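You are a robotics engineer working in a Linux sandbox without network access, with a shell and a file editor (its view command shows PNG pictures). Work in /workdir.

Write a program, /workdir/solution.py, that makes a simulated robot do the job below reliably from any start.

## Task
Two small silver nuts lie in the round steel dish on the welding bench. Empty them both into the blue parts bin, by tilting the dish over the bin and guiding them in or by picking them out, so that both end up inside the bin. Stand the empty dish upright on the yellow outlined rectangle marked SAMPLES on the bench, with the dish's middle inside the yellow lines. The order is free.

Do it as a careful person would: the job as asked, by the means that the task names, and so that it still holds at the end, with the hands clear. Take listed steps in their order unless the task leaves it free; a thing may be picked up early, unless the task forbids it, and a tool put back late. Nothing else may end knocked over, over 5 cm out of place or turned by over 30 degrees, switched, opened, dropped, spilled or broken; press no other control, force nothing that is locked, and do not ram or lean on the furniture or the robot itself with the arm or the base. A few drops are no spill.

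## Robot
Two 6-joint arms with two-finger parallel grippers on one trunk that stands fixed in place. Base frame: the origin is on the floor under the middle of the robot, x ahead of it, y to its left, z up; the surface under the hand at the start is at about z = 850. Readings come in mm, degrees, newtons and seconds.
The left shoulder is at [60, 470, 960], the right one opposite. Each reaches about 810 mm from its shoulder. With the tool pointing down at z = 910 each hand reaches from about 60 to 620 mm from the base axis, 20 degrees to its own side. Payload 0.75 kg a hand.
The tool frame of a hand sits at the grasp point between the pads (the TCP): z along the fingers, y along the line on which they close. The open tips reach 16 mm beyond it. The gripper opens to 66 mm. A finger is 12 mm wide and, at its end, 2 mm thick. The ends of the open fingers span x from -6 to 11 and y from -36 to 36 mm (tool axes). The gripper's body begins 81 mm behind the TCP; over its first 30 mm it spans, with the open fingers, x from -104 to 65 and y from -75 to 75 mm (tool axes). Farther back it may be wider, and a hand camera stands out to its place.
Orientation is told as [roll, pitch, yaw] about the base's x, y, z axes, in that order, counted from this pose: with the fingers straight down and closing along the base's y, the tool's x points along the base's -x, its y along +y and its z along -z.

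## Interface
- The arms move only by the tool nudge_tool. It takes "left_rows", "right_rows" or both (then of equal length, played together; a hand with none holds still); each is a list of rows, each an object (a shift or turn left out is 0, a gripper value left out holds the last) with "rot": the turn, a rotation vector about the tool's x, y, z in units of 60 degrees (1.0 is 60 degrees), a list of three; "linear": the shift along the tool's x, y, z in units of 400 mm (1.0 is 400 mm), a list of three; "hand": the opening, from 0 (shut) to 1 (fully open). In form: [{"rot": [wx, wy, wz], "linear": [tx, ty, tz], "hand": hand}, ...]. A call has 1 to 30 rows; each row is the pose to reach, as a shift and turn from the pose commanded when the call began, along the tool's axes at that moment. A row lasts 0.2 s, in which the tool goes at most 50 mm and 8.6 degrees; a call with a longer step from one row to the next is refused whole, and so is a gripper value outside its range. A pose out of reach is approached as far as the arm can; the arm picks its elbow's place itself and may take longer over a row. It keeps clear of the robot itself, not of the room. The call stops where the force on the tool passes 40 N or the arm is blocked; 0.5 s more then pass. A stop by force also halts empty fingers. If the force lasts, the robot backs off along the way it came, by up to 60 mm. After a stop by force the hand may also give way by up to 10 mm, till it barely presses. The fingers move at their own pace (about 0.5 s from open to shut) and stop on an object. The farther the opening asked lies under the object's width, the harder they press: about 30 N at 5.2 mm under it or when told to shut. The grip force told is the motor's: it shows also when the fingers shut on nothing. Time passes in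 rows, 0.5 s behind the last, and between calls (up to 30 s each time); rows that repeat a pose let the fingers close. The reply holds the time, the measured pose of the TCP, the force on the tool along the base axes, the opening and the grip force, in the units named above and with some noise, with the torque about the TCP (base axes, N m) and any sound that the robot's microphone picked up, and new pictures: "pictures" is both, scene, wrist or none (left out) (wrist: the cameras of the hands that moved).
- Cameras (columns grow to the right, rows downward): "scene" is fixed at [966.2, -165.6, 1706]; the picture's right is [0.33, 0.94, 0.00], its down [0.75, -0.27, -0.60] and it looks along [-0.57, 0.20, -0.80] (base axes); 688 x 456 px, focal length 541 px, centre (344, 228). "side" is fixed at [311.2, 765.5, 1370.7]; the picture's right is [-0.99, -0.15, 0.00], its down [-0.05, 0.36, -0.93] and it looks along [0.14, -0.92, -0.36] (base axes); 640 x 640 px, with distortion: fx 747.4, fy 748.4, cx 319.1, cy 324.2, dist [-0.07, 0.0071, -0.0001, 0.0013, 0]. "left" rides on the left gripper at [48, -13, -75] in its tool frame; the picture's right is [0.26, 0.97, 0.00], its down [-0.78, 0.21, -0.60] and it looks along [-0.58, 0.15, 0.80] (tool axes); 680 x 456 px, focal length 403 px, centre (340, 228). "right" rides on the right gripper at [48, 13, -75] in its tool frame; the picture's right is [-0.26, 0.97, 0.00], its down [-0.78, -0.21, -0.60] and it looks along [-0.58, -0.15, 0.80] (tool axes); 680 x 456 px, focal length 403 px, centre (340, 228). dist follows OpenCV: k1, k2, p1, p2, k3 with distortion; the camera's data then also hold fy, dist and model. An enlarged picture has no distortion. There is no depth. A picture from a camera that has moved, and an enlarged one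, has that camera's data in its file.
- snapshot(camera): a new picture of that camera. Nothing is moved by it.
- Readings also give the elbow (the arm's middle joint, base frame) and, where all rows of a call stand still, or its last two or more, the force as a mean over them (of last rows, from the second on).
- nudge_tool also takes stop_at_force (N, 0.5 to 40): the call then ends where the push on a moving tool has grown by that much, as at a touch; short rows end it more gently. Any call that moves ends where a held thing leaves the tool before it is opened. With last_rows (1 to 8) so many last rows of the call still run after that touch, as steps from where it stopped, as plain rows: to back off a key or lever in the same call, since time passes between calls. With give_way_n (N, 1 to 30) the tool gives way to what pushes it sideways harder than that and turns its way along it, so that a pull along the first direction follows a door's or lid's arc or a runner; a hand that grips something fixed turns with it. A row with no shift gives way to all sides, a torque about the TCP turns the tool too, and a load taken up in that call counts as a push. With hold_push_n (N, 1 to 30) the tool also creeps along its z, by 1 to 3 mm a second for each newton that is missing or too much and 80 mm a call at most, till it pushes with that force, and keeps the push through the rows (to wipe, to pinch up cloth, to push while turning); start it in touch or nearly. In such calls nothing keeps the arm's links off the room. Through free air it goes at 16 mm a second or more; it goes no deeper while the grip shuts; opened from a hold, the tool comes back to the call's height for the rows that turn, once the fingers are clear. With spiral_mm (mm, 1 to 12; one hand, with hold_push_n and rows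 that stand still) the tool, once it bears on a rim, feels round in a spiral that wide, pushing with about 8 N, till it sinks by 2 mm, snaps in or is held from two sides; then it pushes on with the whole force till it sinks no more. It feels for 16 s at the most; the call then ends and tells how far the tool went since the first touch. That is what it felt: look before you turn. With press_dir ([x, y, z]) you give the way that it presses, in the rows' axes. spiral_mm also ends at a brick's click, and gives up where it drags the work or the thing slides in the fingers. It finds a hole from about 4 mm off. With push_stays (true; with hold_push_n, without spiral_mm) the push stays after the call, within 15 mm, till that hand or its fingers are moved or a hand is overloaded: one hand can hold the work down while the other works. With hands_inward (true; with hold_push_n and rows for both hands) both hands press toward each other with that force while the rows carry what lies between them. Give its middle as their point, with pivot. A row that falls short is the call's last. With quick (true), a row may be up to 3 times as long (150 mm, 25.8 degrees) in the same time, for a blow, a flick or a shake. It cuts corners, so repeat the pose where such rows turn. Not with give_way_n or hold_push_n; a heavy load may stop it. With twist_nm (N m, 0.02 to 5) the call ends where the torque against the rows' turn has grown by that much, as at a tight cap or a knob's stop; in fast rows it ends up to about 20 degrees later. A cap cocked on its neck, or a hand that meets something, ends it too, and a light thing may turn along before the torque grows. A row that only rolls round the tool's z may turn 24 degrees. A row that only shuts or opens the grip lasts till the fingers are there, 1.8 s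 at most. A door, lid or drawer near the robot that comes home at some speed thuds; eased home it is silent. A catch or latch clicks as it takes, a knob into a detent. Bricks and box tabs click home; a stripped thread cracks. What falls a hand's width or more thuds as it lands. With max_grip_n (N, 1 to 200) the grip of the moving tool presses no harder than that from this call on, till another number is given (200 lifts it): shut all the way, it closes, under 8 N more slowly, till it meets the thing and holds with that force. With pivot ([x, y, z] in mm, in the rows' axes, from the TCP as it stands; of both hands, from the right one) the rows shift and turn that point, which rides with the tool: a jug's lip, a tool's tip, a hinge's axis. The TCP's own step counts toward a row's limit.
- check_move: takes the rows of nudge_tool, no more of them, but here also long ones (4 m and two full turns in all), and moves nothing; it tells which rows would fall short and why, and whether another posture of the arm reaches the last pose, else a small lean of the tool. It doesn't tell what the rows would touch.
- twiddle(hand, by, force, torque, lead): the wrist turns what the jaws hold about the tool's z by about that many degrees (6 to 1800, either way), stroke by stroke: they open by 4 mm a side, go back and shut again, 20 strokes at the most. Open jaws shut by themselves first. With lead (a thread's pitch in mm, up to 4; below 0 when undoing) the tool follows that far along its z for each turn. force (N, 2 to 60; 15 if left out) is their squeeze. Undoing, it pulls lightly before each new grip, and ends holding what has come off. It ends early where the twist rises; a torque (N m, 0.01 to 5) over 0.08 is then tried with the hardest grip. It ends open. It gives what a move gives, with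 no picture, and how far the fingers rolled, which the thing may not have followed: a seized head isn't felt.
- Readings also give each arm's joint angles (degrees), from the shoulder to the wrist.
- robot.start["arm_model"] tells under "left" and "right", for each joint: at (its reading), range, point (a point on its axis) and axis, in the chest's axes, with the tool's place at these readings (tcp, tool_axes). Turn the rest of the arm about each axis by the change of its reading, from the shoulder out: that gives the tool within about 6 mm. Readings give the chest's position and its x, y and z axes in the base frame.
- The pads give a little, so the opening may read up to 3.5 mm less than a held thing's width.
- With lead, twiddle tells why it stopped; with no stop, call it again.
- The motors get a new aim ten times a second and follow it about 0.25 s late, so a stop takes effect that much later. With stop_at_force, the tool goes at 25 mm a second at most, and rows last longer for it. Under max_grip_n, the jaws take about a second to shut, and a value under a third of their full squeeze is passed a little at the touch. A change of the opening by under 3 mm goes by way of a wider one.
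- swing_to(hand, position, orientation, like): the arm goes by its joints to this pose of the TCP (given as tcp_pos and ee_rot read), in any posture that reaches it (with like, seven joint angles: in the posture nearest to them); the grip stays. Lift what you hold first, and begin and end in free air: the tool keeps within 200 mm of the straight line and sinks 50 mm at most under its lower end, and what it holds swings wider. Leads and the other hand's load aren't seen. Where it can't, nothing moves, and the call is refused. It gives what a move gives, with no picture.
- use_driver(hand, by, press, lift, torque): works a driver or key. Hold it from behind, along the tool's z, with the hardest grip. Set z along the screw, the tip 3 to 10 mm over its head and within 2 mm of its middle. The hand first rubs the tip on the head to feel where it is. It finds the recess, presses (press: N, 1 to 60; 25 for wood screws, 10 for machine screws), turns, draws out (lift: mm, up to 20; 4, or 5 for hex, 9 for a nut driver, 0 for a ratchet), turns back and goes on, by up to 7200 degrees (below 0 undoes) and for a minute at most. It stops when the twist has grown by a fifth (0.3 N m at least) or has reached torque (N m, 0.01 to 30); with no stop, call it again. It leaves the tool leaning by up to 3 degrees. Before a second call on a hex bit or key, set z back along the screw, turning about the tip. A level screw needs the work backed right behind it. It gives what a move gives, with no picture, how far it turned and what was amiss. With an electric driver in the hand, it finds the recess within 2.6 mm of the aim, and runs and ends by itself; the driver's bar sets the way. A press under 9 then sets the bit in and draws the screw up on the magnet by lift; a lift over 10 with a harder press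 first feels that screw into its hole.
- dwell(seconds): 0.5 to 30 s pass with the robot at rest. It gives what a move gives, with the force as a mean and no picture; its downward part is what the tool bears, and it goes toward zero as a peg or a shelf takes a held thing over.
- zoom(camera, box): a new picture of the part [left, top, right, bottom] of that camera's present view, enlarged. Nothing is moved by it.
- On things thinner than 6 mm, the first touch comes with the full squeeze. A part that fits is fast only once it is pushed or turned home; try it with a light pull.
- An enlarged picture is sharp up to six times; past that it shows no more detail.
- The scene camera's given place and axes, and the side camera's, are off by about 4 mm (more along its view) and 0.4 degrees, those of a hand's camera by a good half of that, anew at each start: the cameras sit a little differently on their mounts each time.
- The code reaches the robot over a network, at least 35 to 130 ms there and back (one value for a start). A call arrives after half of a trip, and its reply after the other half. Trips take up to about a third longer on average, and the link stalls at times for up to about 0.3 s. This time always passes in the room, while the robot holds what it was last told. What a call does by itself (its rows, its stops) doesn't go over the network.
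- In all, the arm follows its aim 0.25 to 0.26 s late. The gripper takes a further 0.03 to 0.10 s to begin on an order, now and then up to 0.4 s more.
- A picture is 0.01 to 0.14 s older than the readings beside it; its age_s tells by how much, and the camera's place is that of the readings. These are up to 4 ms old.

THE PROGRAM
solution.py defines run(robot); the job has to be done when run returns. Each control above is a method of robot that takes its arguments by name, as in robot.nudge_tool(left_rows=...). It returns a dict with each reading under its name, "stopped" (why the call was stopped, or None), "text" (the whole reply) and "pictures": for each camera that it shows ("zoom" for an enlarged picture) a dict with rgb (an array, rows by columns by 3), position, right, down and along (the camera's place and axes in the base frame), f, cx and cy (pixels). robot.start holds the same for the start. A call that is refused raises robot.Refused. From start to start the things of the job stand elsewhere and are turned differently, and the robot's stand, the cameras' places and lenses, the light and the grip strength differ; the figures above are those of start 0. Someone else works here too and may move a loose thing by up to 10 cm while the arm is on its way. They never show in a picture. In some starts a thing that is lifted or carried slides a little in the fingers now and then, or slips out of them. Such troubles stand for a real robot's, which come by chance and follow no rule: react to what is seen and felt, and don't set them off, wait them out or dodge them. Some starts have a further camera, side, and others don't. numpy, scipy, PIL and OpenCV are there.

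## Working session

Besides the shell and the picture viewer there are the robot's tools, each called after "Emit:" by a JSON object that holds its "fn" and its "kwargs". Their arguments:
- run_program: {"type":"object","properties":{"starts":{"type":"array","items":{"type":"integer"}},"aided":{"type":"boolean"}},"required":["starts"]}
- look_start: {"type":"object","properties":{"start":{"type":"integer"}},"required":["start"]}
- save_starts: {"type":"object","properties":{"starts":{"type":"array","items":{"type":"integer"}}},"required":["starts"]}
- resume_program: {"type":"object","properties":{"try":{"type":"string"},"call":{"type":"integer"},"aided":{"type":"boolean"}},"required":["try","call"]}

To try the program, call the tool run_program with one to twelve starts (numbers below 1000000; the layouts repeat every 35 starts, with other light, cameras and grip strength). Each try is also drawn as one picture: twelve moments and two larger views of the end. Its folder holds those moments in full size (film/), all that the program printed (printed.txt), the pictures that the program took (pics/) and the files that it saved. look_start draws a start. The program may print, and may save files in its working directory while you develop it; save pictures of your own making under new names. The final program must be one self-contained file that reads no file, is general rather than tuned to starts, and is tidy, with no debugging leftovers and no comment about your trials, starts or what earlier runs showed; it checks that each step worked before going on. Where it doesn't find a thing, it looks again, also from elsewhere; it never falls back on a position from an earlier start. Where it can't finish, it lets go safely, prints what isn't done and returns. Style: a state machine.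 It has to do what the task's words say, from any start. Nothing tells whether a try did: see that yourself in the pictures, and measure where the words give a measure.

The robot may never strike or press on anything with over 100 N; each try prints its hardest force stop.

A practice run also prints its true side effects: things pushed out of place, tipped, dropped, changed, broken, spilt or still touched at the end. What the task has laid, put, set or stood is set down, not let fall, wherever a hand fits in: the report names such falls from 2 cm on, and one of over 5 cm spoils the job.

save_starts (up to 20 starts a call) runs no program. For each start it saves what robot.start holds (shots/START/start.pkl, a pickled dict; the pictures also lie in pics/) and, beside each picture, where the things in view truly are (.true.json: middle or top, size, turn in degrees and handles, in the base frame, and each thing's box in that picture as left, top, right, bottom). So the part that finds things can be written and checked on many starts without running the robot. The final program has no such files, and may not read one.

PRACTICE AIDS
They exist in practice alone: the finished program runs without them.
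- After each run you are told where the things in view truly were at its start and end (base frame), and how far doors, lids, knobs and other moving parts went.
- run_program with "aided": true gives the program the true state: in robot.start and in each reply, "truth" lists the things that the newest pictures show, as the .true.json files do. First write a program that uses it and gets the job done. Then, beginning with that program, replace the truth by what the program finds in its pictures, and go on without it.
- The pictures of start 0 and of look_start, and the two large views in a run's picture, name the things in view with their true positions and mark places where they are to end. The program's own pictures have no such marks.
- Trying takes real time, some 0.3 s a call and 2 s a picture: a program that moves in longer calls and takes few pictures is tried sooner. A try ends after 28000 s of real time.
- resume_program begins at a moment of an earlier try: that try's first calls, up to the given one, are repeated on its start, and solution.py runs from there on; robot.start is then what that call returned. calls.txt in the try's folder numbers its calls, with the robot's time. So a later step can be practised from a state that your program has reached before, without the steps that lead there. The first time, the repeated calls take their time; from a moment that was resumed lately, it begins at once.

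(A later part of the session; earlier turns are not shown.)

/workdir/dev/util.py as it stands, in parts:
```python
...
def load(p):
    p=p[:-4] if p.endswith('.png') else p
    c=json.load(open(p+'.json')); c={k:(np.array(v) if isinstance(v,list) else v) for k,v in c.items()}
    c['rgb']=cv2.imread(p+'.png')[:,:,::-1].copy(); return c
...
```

```bash
cd /workdir && cat dev/lib.py dev/reach.py dev/reach2.py dev/t_scene.py dev/t_nuts.py dev/mont.py; cat runs/005_start16/trace.txt | cut -c1-200; ls runs/005_start16
```

```text
import sys,pickle,time,json,glob
for _n in ('p1_core','p2_find','p3_bin'): exec(open(f'/workdir/dev/{_n}.py').read())
np.set_printoptions(precision=1,suppress=True,linewidth=200)
from mont import mont
def true_of(s):
    T={}
    for f in glob.glob(f'/workdir/shots/{s}/pics/*.true.json'):
        for t in json.load(open(f))['things']: T[t['name'].split()[-1]]=np.array(t.get('centre',t.get('top')))
    return T
def kept(f):
    d,kw=pickle.load(open(f,'rb')); v=View.__new__(View); v.__dict__.update(d); v.rgb=cv2.imdecode(d['rgb'],1); v.grey=v.rgb.mean(2,dtype=np.float32); v.kw=kw; return v
def dots(im,v,P,col=(0,0,255)):
    for q in v.project(P): cv2.circle(im,tuple(np.clip(np.rint(q*16),-1e6,1e6).astype(int)),16,col,-1,cv2.LINE_AA,4)
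import numpy as np
from scipy.spatial.transform import Rotation as Rot
R0=np.diag([-1.,1,-1])
def box(x0,x1,y0,y1,z0,z1,s=12):
    g=[np.linspace(a,b,max(2,int(np.ceil(abs(b-a)/s))+1)) for a,b in((x0,x1),(y0,y1),(z0,z1))]
    P=np.stack(np.meshgrid(*g,indexing='ij'),-1)
    m=np.ones(P.shape[:3],bool); m[1:-1,1:-1,1:-1]=False
    return P[m]
G=np.vstack([box(-4,9,-18,18,0,16),box(-14,19,-28,28,-22,0),box(-25,30,-40,40,-81,-22),box(-17,22,-75,75,-100,-81),box(-31,36,-40,40,-100,-92),box(-104,-58,-22,22,-140,-96),box(44,68,-25,-1,-92,-68),box(-22,25,-25,25,-220,-100)])
print(len(G))
def clear(P,b):
    Q=P-[b[0],b[1],850]
    h=np.clip(Q[...,2],0,125)/125
    dx=np.abs(Q[...,0])-(67+4*h); dy=np.abs(Q[...,1])-(108+2*h)
    out=np.hypot(np.maximum(dx,0),np.maximum(dy,0)); ins=np.maximum(-np.maximum(dx,dy),0)
    return np.hypot(np.maximum(out+ins-2,0),np.maximum(Q[...,2]-125,0)).min(-1)
for b in [(620,100),(615,117),(620,150),(570,50),(570,100),(570,150),(660,60)]:
  for tip in (858,873,890):
    best=(0,)
    X,Y=np.meshgrid(np.arange(-50,51,10),np.arange(-40,91,10)); XY=np.c_[X.ravel(),Y.ravel()]+b
    for yaw in range(-60,11,10):
      for lean in range(10,46,5):
        for roll in (-20,-10,0,10):
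          R=Rot.from_euler('xyz',[roll,-lean,yaw],degrees=True).as_matrix()@R0
          p=np.c_[XY,np.full(len(XY),tip)]-R@[2.5,0,16]
          w=p-200*R[:,2]; ok=np.linalg.norm(w-[60,470,960],axis=1)<592
          if not ok.any(): continue
          c=clear(p[ok][:,None]+G@R.T,b); i=c.argmax()
          if c[i]>best[0]: best=(round(c[i],1),yaw,lean,roll,(XY[ok][i]-b).tolist(),round(np.linalg.norm(w[ok][i]-[60,470,960])))
    print(b,tip,best)
import numpy as np
from scipy.spatial.transform import Rotation as Rot
from scipy.optimize import differential_evolution
exec(open('dev/reach.py').read().split('def clear')[0])
G=G.astype(np.float32)
def boxd(Q,c,h): return np.linalg.norm(np.maximum(np.abs(Q-np.float32(c))-np.float32(h),0),axis=-1)
def clear(P,b):
    Q=P-np.float32([b[0],b[1],850]); Q[...,0]=np.abs(Q[...,0])
    return np.minimum.reduce([boxd(Q,[70,0,62],[2.5,116,63]),boxd(Q,[0,110,62],[72,6,63]),boxd(Q,[0,-114,34],[72,3,34]),boxd(Q,[66,-114,62],[6,3,63])]).min(-1)
for b in [(620,100),(620,150),(570,50),(570,100),(570,150)]:
 for sh in (470,-470):
  for margin in (12,):
    def cost(v,show=False):
        v=np.atleast_2d(v.T)
        R=Rot.from_rotvec(np.c_[v[:,3:5],0*v[:,0]],degrees=True).as_matrix()@Rot.from_euler('z',v[:,5],degrees=True).as_matrix()@R0
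        tip=v[:,:3]+[b[0],b[1],850]; p=tip-R@[2.5,0,16]
        d=np.linalg.norm(p-200*R[:,:,2]-[60,sh,960],axis=1)
        c=clear(np.float32(p[:,None]+np.einsum('nij,gj->ngi',R,G)),b)
        c2=clear(np.float32(p[:,None]-30*R[:,None,:,2]+np.einsum('nij,gj->ngi',R,G[::3])),b)
        if show: print(b,sh,np.round(v[0]),'d',d.round(),'clear',c.round(1))
        return v[:,2]+5*np.maximum(0,d-592)+20*np.maximum(0,margin-c)+20*np.maximum(0,margin-c2)
    for yr in [(-180,-120),(-120,-60),(-60,0),(0,60),(60,120),(120,180)]:
        if sh<0 and b[1]>50: continue
        r=differential_evolution(cost,[(-55,55),(-95,95),(6,160),(-60,60),(-60,60),yr],vectorized=True,updating='deferred',maxiter=70,popsize=10,polish=False,seed=0)
        cost(r.x,True)
from lib import *
rows={}
for cam in sys.argv[1:]:
  A=[]
  for s in range(40):
    d=pickle.load(open(f'/workdir/shots/{s}/start.pkl','rb')); v=View(d['pictures'][cam]); T=true_of(s); t=time.time()
    b,q=spot_bin(v); b2,l,ti,sh=fit_bin(v,b,2,.2); m,mq=spot_mark(v); sc,c=spot_dish(v,BENCH_MIDDLE,BENCH_HALF-85); c2,_,ds=fit_dish(v,c,2,.2)
    r=np.r_[b.middle-T['bin'][:2],(b.turn+180)%360-180,q*100,b2.middle-T['bin'][:2],(b2.turn+180)%360-180,sh*100,m.middle-T['square'][:2],m.turn,mq*100,c2[:2]-T['dish'][:2],sc*100,ds*100,time.time()-t]; A.append(r)
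    if abs(r[[4,5,8,9,12,13]]).max()>16 or abs(r[6])>3: print(cam,s,r)
  A=np.array(A); print('   bin spot x y turn q | fit x y turn share | mark x y turn q | dish x y sc share | t'); print('min',A.min(0)); print('med',np.median(A,0)); print('max',A.max(0))
  print('rel bin-dish',np.std(A[:,4:6]-A[:,12:14],0),np.mean(A[:,4:6]-A[:,12:14],0))
import sys,pickle,time; sys.path.insert(0,'dev')
exec(open('dev/p1_core.py').read()+open('dev/p2_find.py').read())
np.set_printoptions(precision=1,suppress=True,linewidth=200)
DISH={1:(390,10),2:(440,110),5:(390,60),9:(390,60),12:(390,60),13:(440,60),16:(390,110),22:(390,110)}
for s in map(int,sys.argv[1:]):
    log=pickle.load(open(f'runs/004_start{s}/log.pkl','rb'))
    for k in (1,2,3,4,5,6,7):
        t=time.time(); v=View(log[k]['cam']); D=np.array(DISH[s],float)
        sc,c=spot_dish(v,D,30,[0] if k==1 else range(-12,13,4))
        c,tilt,sh=fit_dish(v,c,3 if k==1 else 10,.3 if k==1 else 3)
        v2=v.shifted(0,[-tilt[0],-tilt[1],0],c)
        N=spot_nuts(v2,c,55,c[2]+8); F=[fit_nut(v2,n,3) for n in N[:2]]
        F.sort(key=lambda f:f[0].top[1])
        print(s,log[k]['tag'][4:].ljust(9),'%.2f %.2f'%(sc,sh),c-[*D,864],tilt,' '.join('%.2f'%n.score for n in N[:4]),*['%s %.0f %.2f'%(n.top-c-[0,-25 if n.top[1]<c[1] else 20,8],(n.turn+30)%60-30,q) for n,q in F])
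import sys,cv2,numpy as np
def mont(files,out,cols=3,w=660,h=None):
    ims=[]
    for f in files:
        im=cv2.imread(f) if isinstance(f,str) else f
        s=w/im.shape[1]
        if h: s=min(s,h/im.shape[0])
        im=cv2.resize(im,None,fx=s,fy=s,interpolation=cv2.INTER_AREA if s<1 else cv2.INTER_CUBIC)
        if isinstance(f,str): cv2.putText(im,f.split('/')[-1][:-4],(5,20),0,0.6,(0,0,255),2)
        ims.append(im)
    H=max(i.shape[0] for i in ims); W=max(i.shape[1] for i in ims)
    rows=(len(ims)+cols-1)//cols
    M=np.zeros((rows*H,cols*W,3),np.uint8)
    for k,im in enumerate(ims): M[k//cols*H:k//cols*H+im.shape[0],k%cols*W:k%cols*W+im.shape[1]]=im
    cv2.imwrite(out,M)
if __name__=='__main__':
    mont(sys.argv[3:],'/workdir/pics/m.png',int(sys.argv[1]),int(sys.argv[2]))
  r t=2.9 aim [ 280. -350. 1100.    0.    0.    0.] lag [-0.6  0.5 -1.4  0.3  0.4 -0. ] F [9 7 8] op 66.0 0.1
  l t=8.0 aim [ 390.  165. 1005.    0.    0.  -90.] lag [-0.5 -1.8  4.9 -0.5 -0.3  0.3] F [ 2 -3  7] op 66.0 0.1
dish [386.1 108.9 865.5] [-0.3  0.7] 0.51 0.88 mount [-0.7 -0.9  1. ]
error [ 0.   0.  -1.2  0.3 -0.7  0. ] dish [387.9 109.6 864. ]
nut Nut(top=array([387.6,  84.6, 872. ]), turn=np.float64(0.21329661545620415), score=np.float32(0.7562333)) 0.9017857142857143
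  l t=10.9 aim [387.6  81.6 906.2  -0.3   0.7 -89.8] lag [-0.5  2.9  2.5  0.2  0.3 -0.2] F [-12  15  -1] op 36.0 0.0
nut Nut(top=array([388.8,  85.8, 872. ]), turn=np.float64(-2.123452305928839), score=np.float32(0.6699885)) 0.7166666666666667 tips [387.   87.5 891.5]
  l t=12.4 aim [389.4  79.8 892.7  -0.4   0.4 -89.6] lag [ 1.6 -0.5  5.9 -0.5 -0.  -0. ] F [ 2 -1  4] op 36.0 0.0
tips-want 14 [ 2.2 -3.6  3.4]
  l t=13.9 aim [387.2  83.3 881.3   0.2   0.7 -89.8] lag [ 1.3 -1.   5.  -0.6 -0.   0.1] F [ 4 -3  5] op 36.0 0.1
tips-want 6 [-0.3 -0.5 -0.9]
  l t=15.1 aim [387.5  83.8 876.2   0.3   0.7 -89.8] lag [ 0.6 -1.7  6.4 -0.7 -0.1  0.2] F [ 4 -4  5] op 36.0 0.2
tips-want 0 [-0.7 -0.7  1.4]
  l t=16.4 aim [387.5  83.8 873.2   0.3   0.7 -89.8] lag [ 0.7 -1.7  6.9 -0.7 -0.1  0.2] F [-2  2  6] op 36.0 0.2
tips-want -3 [-0.6 -0.7  1.9]
  l t=17.8 aim [387.5  83.8 873.2   0.3   0.7 -89.8] lag [-0.5 -2.3  6.8 -0.7 -0.   0. ] F [-2  2  6] op 16.2 32.6
  l t=20.0 aim [ 387.5   83.8 1043.2    0.3    0.7  -89.8] lag [-0.  -1.3 -3.4 -0.   0.5 -0.2] F [-14  17 -11] op 16.2 33.0
  l t=24.7 aim [ 387.5   83.8 1043.2    0.3    0.7 -180. ] lag [ 0.1 -0.7 -3.3  0.2  0.6 -0. ] F [-12  12  -9] op 16.2 33.4
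  l t=26.9 aim [ 561.2  192.1 1034.8   -8.3  -21.3 -180. ] lag [  0.3  -3.6 -16.3   0.5   1.8  -0.1] F [ 22 -15   6] op 16.2 33.0
  l t=29.4 aim [ 561.2  192.1  954.8   -8.3  -21.3 -180. ] lag [ 0.3 -2.4 -2.  -0.5  0.5 -0.1] F [ 9 -6  5] op 16.2 32.9
tips [570.1 187.5 938. ]
  l t=31.8 aim [ 561.2  192.1  954.8   -8.3  -21.3 -180. ] lag [-0.1 -2.6 -2.4 -0.5  0.6  0. ] F [-2  1 -1] op 34.2 0.0
  l t=33.2 aim [ 561.2  192.1 1034.8   -8.3  -21.3 -180. ] lag [ -0.2  -1.9 -17.8   0.3   1.7   0.1] F [-7  4 -9] op 34.2 0.1
  l t=38.2 aim [ 390.   165.  1006.2   -0.3    0.7  -90. ] lag [  1.2   0.2 -10.6   0.8   1.1  -0.2] F [ 16 -14   4] op 66.0 0.1
dish [388.2 109.4 864.1] [-0.1  0. ] 0.53 0.89 mount [-0.7 -0.9  1. ]
error [ 0.   0.  -1.1  0.4 -0.8  0. ] dish [388.3 109.8 864. ]
nut Nut(top=array([388.2, 129.8, 872. ]), turn=np.float64(1.4436055962044496), score=np.float32(0.6715801)) 0.7857142857142857
  l t=40.8 aim [388.3 126.8 906.1  -0.4   0.8 -88.6] lag [ 1.9 -0.1  5.6 -0.5 -0.3  0.1] F [ 2 -2  6] op 36.0 0.2
nut Nut(top=array([388.6, 130.7, 872. ]), turn=np.float64(3.354992149092521), score=np.float32(0.5885968)) 0.7142857142857143 tips [390.2 129.6 894.6]
  l t=42.6 aim [386.7 127.9 889.5   0.1   1.  -88.6] lag [ 1.7 -0.7  5.3 -0.7 -0.3  0.2] F [ 4 -2  5] op 36.0 0.1
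tips-want 14 [-0.3 -0.6 -0.3]
  l t=43.8 aim [387.  128.4 881.8   0.3   1.  -88.8] lag [ 1.8 -1.3  5.3 -0.9 -0.3  0.2] F [ 2 -3  6] op 36.0 0.1
tips-want 6 [ 0.2 -0.7 -0. ]
  l t=45.0 aim [386.8 129.1 875.9   0.5   1.1 -88.7] lag [ 1.6 -1.8  5.3 -0.7 -0.1  0.1] F [ 1 -1  4] op 36.0 0.1
tips-want 0 [-0.3 -0.4  0.1]
  l t=46.3 aim [386.8 129.1 872.9   0.5   1.1 -88.7] lag [ 1.7 -1.8  7.3 -0.7 -0.1  0.1] F [ 2 -1  9] op 35.9 0.1
tips-want -3 [-0.2 -0.4  2.1]
  l t=47.8 aim [386.8 129.1 872.9   0.5   1.1 -88.7] lag [ 2.5 -1.7  6.9 -0.7 -0.3  0. ] F [ 4 -2  9] op 16.2 33.3
  l t=49.9 aim [ 386.8  129.1 1042.9    0.5    1.1  -88.7] lag [  0.8  -0.7 -12.8   0.8   1.2  -0.1] F [-5  5 -8] op 16.2 33.1
  l t=54.6 aim [ 386.8  129.1 1042.9    0.5    1.1 -180. ] lag [ 1.5 -0.6 -9.   0.7  0.9  0.1] F [-3  4 -6] op 16.2 32.8
  l t=56.8 aim [ 561.2  192.1 1034.7   -8.4  -21.2 -180. ] lag [-5.1  0.  -1.8 -0.3  0.8 -0. ] F [-19  10  -7] op 16.2 32.6
  l t=59.7 aim [ 561.2  192.1  934.7   -8.4  -21.2 -180. ] lag [-0.2 -2.7  4.5 -0.9  0.1 -0.3] F [ 3 -3  7] op 16.2 33.0
tips [569.7 187.1 924.5]
  l t=61.6 aim [ 561.2  192.1  934.7   -8.4  -21.2 -180. ] lag [-0.1 -2.4  4.3 -0.8  0.1 -0.4] F [1 0 1] op 34.2 0.0
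  l t=63.3 aim [ 561.2  192.1 1034.7   -8.4  -21.2 -180. ] lag [  0.3  -1.7 -16.6   0.4   1.8   0.2] F [-5  2 -8] op 34.2 0.0
  l t=67.7 aim [ 330.   350.  1101.1   -0.4    0.8 -100. ] lag [ 3.8 -0.8 -3.3 -0.6  0.5 -0.5] F [12 -5  6] op 34.2 0.1
  r t=72.3 aim [ 340.2  132.8 1002.7   30.3  -15.4  -29.6] lag [ 0.5  0.3 -6.2 -0.6  0.1  0. ] F [ 9 17  6] op 66.0 0.0
dish [394.8 104.9 862.8] [-1.2 -0.9] 0.44 0.71 mount [ 0.7 -0.2  0.5]
error [0.  0.  2.6 1.2 0.9 0. ] dish [392.8 107.7 864. ]
  r t=75.7 aim [350.8  27.8 928.6  17.9 -11.7 -29.6] lag [ -1.5   0.8 -15.   -1.2   0.9  -0.1] F [ 8 15 -4] op 36.0 0.0
  r t=77.1 aim [357.9  36.8 915.8  19.1 -12.6 -29.5] lag [-2.5 -1.3  2.9 -0.3  0.2 -0.1] F [ -8 -16  -1] op 36.0 0.1
  r t=79.4 aim [362.5  45.4 879.3  18.2 -11.9 -29.6] lag [-1.3  0.2  3.7  0.2  0.   0. ] F [-11 -18  -1] op 36.0 0.0
tips [1.2 1.6 0.8]
  r t=80.8 aim [362.5  45.4 879.3  18.2 -11.9 -29.6] lag [-1.6 -0.1  1.6 -0.1  0.2 -0. ] F [ -9 -15   0] op 3.6 33.3
  r t=83.5 aim [362.5  45.4 924.3  18.2 -11.9 -29.6] lag [ -3.3  -4.3 -28.4  -2.7   1.7  -0. ] F [  0  -1 -12] op 3.6 33.0
tips [-1.3 -3.6 13.4]
  r t=88.2 aim [ 475.1 -155.9  924.3   12.2  -18.3  -52.5] lag [-4.6 -0.7 -1.2  0.1  0.7  0.1] F [-14 -10  -5] op 3.6 33.0
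tips [-4.8 -0.7 40.8]
  r t=89.9 aim [ 475.1 -155.9  907.2   12.2  -18.3  -52.5] lag [-2.3  0.9  2.2  0.3  0.4  0. ] F [2 2 4] op 3.6 32.9
tips [-2.4  0.9 27.2]
  r t=91.1 aim [ 475.1 -155.9  897.2   12.2  -18.3  -52.5] lag [-1.9  1.   2.7  0.2  0.2 -0.1] F [2 1 3] op 3.6 32.8
tips [-1.9  1.  17.7]
  r t=92.3 aim [ 475.1 -155.9  887.2   12.2  -18.3  -52.5] lag [-1.5  1.3  2.2  0.2  0.3 -0.1] F [2 2 4] op 3.6 32.9
tips [-1.6  1.3  7.2]
  r t=93.6 aim [ 475.1 -155.9  879.2   12.2  -18.3  -52.5] lag [-1.7  1.   2.5  0.2  0.2 -0.1] F [2 1 4] op 3.6 34.1
tips [-1.7  1.  -0.5]
  r t=94.8 aim [ 475.1 -155.9  872.2   12.2  -18.3  -52.5] lag [-0.1  2.2  9.5  0.5 -0.2 -0. ] F [-1 -2 10] op 3.6 32.9
tips [-0.   2.3 -0.5]
  r t=96.3 aim [ 475.1 -155.9  872.2   12.2  -18.3  -52.5] lag [-0.3  2.2  6.3  0.5  0.1 -0.1] F [ 0 -1  5] op 35.5 0.0
  r t=98.3 aim [ 454.3 -171.8  937.1   12.2  -18.3  -52.5] lag [-0.4  2.3 -9.6 -0.4  1.2 -0.2] F [12 10 -3] op 35.5 0.0
  r t=99.7 aim [ 454.3 -171.8 1017.1   12.2  -18.3  -52.5] lag [ -1.1   1.4 -14.9  -0.8   1.7  -0.1] F [-1  2 -8] op 35.5 0.0
calls.txt
film
film.png
pics
printed.txt
solution.py
trace.txt
v01_hover.pkl
v02_bin.pkl
v03_bin.pkl
v04_hover.pkl
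v05_bin.pkl
v06_bin.pkl
```

View /workdir/start0/pics/000_scene.png

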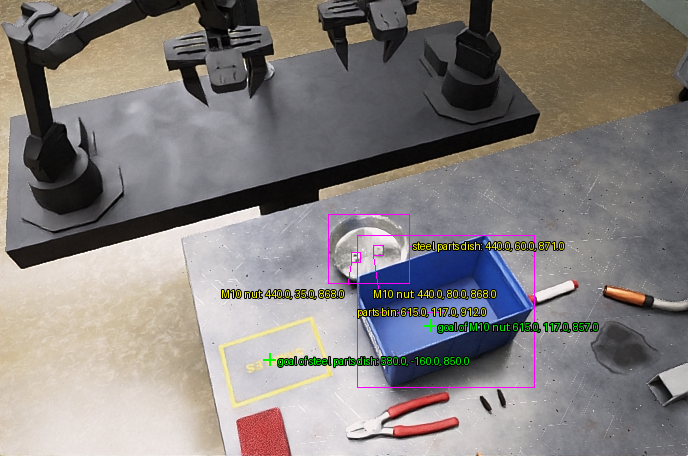

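```bash
cd /workdir && ls runs/005_start16/pics | grep png | tr '\n' ' '; python3 dev/mont.py 4 480 $(ls runs/005_start16/pics/*.png | sed -n '5,20p'); python3 dev/reach2.py 2>&1 | head -50
```

```text
000_left.png 000_right.png 000_scene.png 000_side.png 002_left.png 004_left.png 009_left.png 011_left.png 012_left.png 015_left.png 017_left.png 019_left.png 021_left.png 023_left.png 028_left.png 030_left.png 031_left.png 034_left.png 036_left.png 038_left.png 041_right.png 045_right.png 048_right.png 049_zoom.png 050_right.png 051_zoom.png 052_right.png 922
(620, 100) 470 [   7.   51.   57.    0.  -24. -179.] d [592.] clear [12.2]
(620, 100) 470 [ 13.  53.  76.  -8. -24. -94.] d [590.] clear [12.3]
(620, 100) 470 [ -8.  30.  71. -17. -16.  -2.] d [592.] clear [12.4]
(620, 100) 470 [ -4.  33.  75. -16. -18.   0.] d [588.] clear [13.6]
(620, 100) 470 [  5.  35.  70. -23. -14.  92.] d [591.] clear [12.2]
(620, 100) 470 [ 12.  46.  58.  -1. -26. 178.] d [590.] clear [12.]
(620, 150) 470 [   6.   -5.   51.  -13.  -17. -180.] d [592.] clear [13.3]
(620, 150) 470 [  8.  64.  65.   1. -17. -91.] d [591.] clear [12.2]
(620, 150) 470 [-17.  32.  64. -12.  -8.  -2.] d [592.] clear [12.9]
(620, 150) 470 [  8. -34.  75. -31. -14.  16.] d [592.] clear [13.9]
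(620, 150) 470 [  1.  51.  58.  -9. -13.  89.] d [586.] clear [12.2]
(620, 150) 470 [ -0.  -7.  44. -13. -15. 175.] d [591.] clear [11.7]
(570, 50) 470 [  13.   51.   55.    4.  -25. -179.] d [591.] clear [12.2]
(570, 50) 470 [  9. -34.  74. -38. -12. -71.] d [592.] clear [12.7]
(570, 50) 470 [-16.  29.  64. -15. -10.  -1.] d [592.] clear [12.1]
(570, 50) 470 [ -9.  34.  70. -14. -12.   1.] d [592.] clear [14.1]
(570, 50) 470 [ -0.  41.  59. -14. -11.  92.] d [592.] clear [12.]
(570, 50) 470 [ 11.  44.  55.  -1. -22. 171.] d [591.] clear [12.9]
(570, 50) -470 [  -3.  -40.   70.   41.  -10. -180.] d [591.] clear [11.9]
(570, 50) -470 [   6.  -70.   69.   38.   -9. -103.] d [591.] clear [12.1]
(570, 50) -470 [ -1. -83.  82.  28. -15. -20.] d [590.] clear [12.3]
(570, 50) -470 [ 23. -63.  71.  29. -23.  50.] d [591.] clear [11.8]
(570, 50) -470 [  9. -71.  71.  39. -12.  77.] d [586.] clear [12.3]
(570, 50) -470 [ 11. -52.  72.  30. -21. 176.] d [591.] clear [12.1]
(570, 100) 470 [  -6.   -4.   39.  -10.  -10. -180.] d [590.] clear [12.1]
(570, 100) 470 [  1.  62.  56.   3. -11. -94.] d [591.] clear [12.3]
(570, 100) 470 [-22.  31.  56. -12.  -1.  -6.] d [590.] clear [12.1]
(570, 100) 470 [-12.  19.  62. -11.  -9.   2.] d [585.] clear [12.3]
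(570, 100) 470 [-6. 46. 47. -8. -4. 94.] d [588.] clear [12.3]
(570, 100) 470 [  1.   4.  38.  -5. -14. 177.] d [588.] clear [12.]
(570, 150) 470 [ -25.   -5.   23.   -9.    4. -175.] d [590.] clear [12.6]
(570, 150) 470 [ -7.   9.  43.  -8.  -2. -78.] d [591.] clear [12.1]
(570, 150) 470 [-21.  37.  51.  -7.   4.  -0.] d [588.] clear [12.5]
(570, 150) 470 [-1. 41. 44. -1. -2. 53.] d [592.] clear [13.2]
(570, 150) 470 [-13.  39.  40.   0.   0.  83.] d [590.] clear [12.1]
(570, 150) 470 [-30.   8.  19.  -4.   4. 180.] d [588.] clear [12.3]
```

View /workdir/pics/m.png

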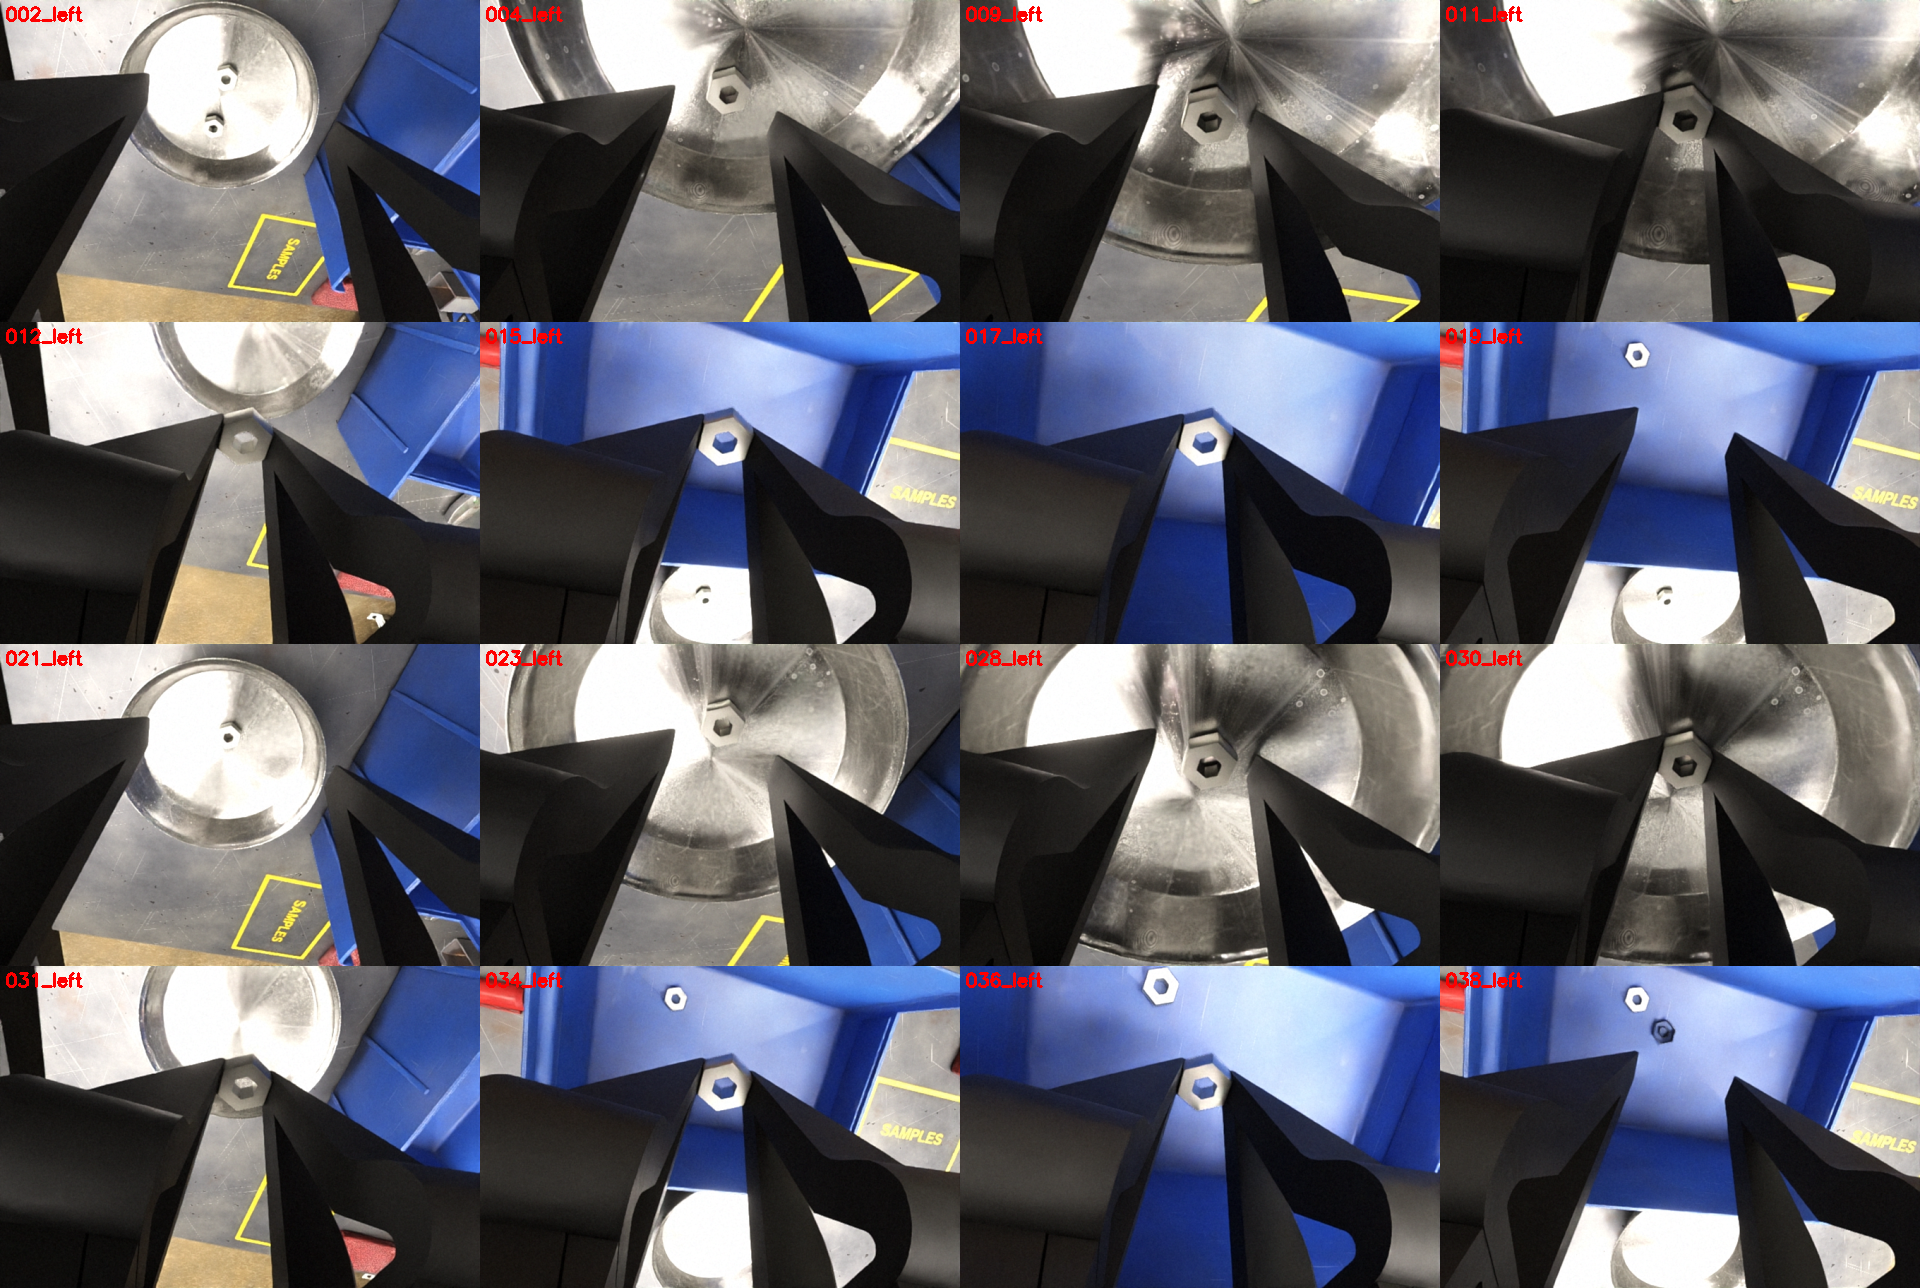

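```bash
cd /workdir && python3 - <<'E'
import pickle,numpy as np
d=pickle.load(open('shots/0/start.pkl','rb'))
print(d.keys())
m=d['arm_model']['left']
for k,v in m.items(): print(k,np.round(v,2).tolist() if not isinstance(v,str) else v)
print(d['text'][:900])
E
tail -5 runs/005_start16/calls.txt | cut -c1-300; cat shots/3/pics/000_scene.true.json | head -c 1800
```

```text
dict_keys(['stopped', 'text', 'time', 'left_tcp_pos', 'left_ee_rot', 'left_wrist_force', 'left_moment', 'left_opening', 'left_gripper_force', 'left_joint angles', 'left_elbow', 'right_tcp_pos', 'right_ee_rot', 'right_wrist_force', 'right_moment', 'right_opening', 'right_gripper_force', 'right_joint angles', 'right_elbow', 'chest position', 'chest axes', 'pictures', 'arm_model'])
at [59.68, 13.59, 0.0, 52.18, -0.03, 114.97, 59.57]
range [[-175.0, 175.0], [-104.0, 70.0], [0.0, 0.0], [2.0, 178.0], [-175.0, 175.0], [-105.0, 126.0], [-175.0, 175.0]]
point [[60.0, 470.0, -48.0], [60.0, 470.0, 0.0], [60.0, 470.0, 0.0], [124.8, 359.2, 277.6], [216.8, 201.8, 359.7], [262.9, 123.1, 400.8], [262.2, 124.2, 296.0]]
axis [[0.0, 0.0, -1.0], [0.86, 0.5, 0.0], [0.0, 0.0, 0.0], [0.86, 0.5, 0.0], [-0.46, 0.79, -0.41], [0.86, 0.5, 0.0], [0.01, -0.01, 1.0]]
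44 93.6 s nudge_tool
45 94.8 s nudge_tool
46 96.3 s nudge_tool
47 98.3 s nudge_tool
48 99.7 s nudge_tool
{"time_s": 0.0, "things": [{"name": "M10 nut", "centre": [440.0, 80.0, 868.0], "size": [20.0, 17.0, 8.0], "yaw": -90.0, "tilt": 0, "foot_top_z": [864.0, 872.0], "box": [375, 250, 385, 260]}, {"name": "parts bin", "centre": [620.0, 100.0, 912.0], "size": [150.0, 235.0, 125.0], "yaw": 0.0, "tilt": 0, "foot_top_z": [850.0, 975.0], "handles": [[620.0, -15.0, 915.0]], "box": [354, 237, 534, 392]}, {"name": "M10 nut", "centre": [440.0, 35.0, 868.0], "size": [20.0, 17.0, 8.0], "yaw": -90.0, "tilt": 0, "foot_top_z": [864.0, 872.0], "box": [353, 257, 363, 267]}, {"name": "steel parts dish", "centre": [440.0, 60.0, 871.0], "size": [150.0, 146.0, 42.0], "yaw": -90.0, "tilt": 0, "foot_top_z": [850.0, 892.0], "box": [330, 221, 411, 284]}, {"name": "yellow marked square", "top": [580.0, -160.0, 850.0], "size": [170.0, 116.0], "yaw": -90.0}]}Traceback (most recent call last):
  File "<stdin>", line 5, in <module>
    return _wrapfunc(a, 'round', decimals=decimals, out=out)
    return _wrapit(obj, method, *args, **kwds)
    result = getattr(arr, method)(*args, **kwds)
numpy._core._exceptions._UFuncOutputCastingError: Cannot cast ufunc 'multiply' output from dtype('float64') to dtype('bool') with casting rule 'same_kind'
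```

```bash
cd /workdir/dev && time python3 t_scene.py scene
```

```text
scene 36 [ -3.6 -16.9  -0.2  95.8  -3.3 -14.6  -0.1  93.8  -2.  -16.   90.   92.4  -4.8 -17.6  43.4  63.3   1.2]
   bin spot x y turn q | fit x y turn share | mark x y turn q | dish x y sc share | t
min [ -6.  -16.9  -0.9  42.6  -7.9 -14.6  -1.7  51.5  -8.  -16.   90.   82.7  -8.8 -17.6  34.   51.2   0.8]
med [ 1.   0.6  0.  95.6 -0.  -0.4 -0.  89.3  0.   0.  90.  98.1 -0.8  1.4 54.  74.6  1.2]
max [ 12.7   9.9   1.3  98.   10.   15.2   1.  100.   14.   10.   90.   99.6  15.5  10.4  82.5  93.    1.6]
rel bin-dish [2.3 3.9] [ 0.6 -0. ]
real	0m47.164s
user	0m46.007s
sys	0m1.491s
```

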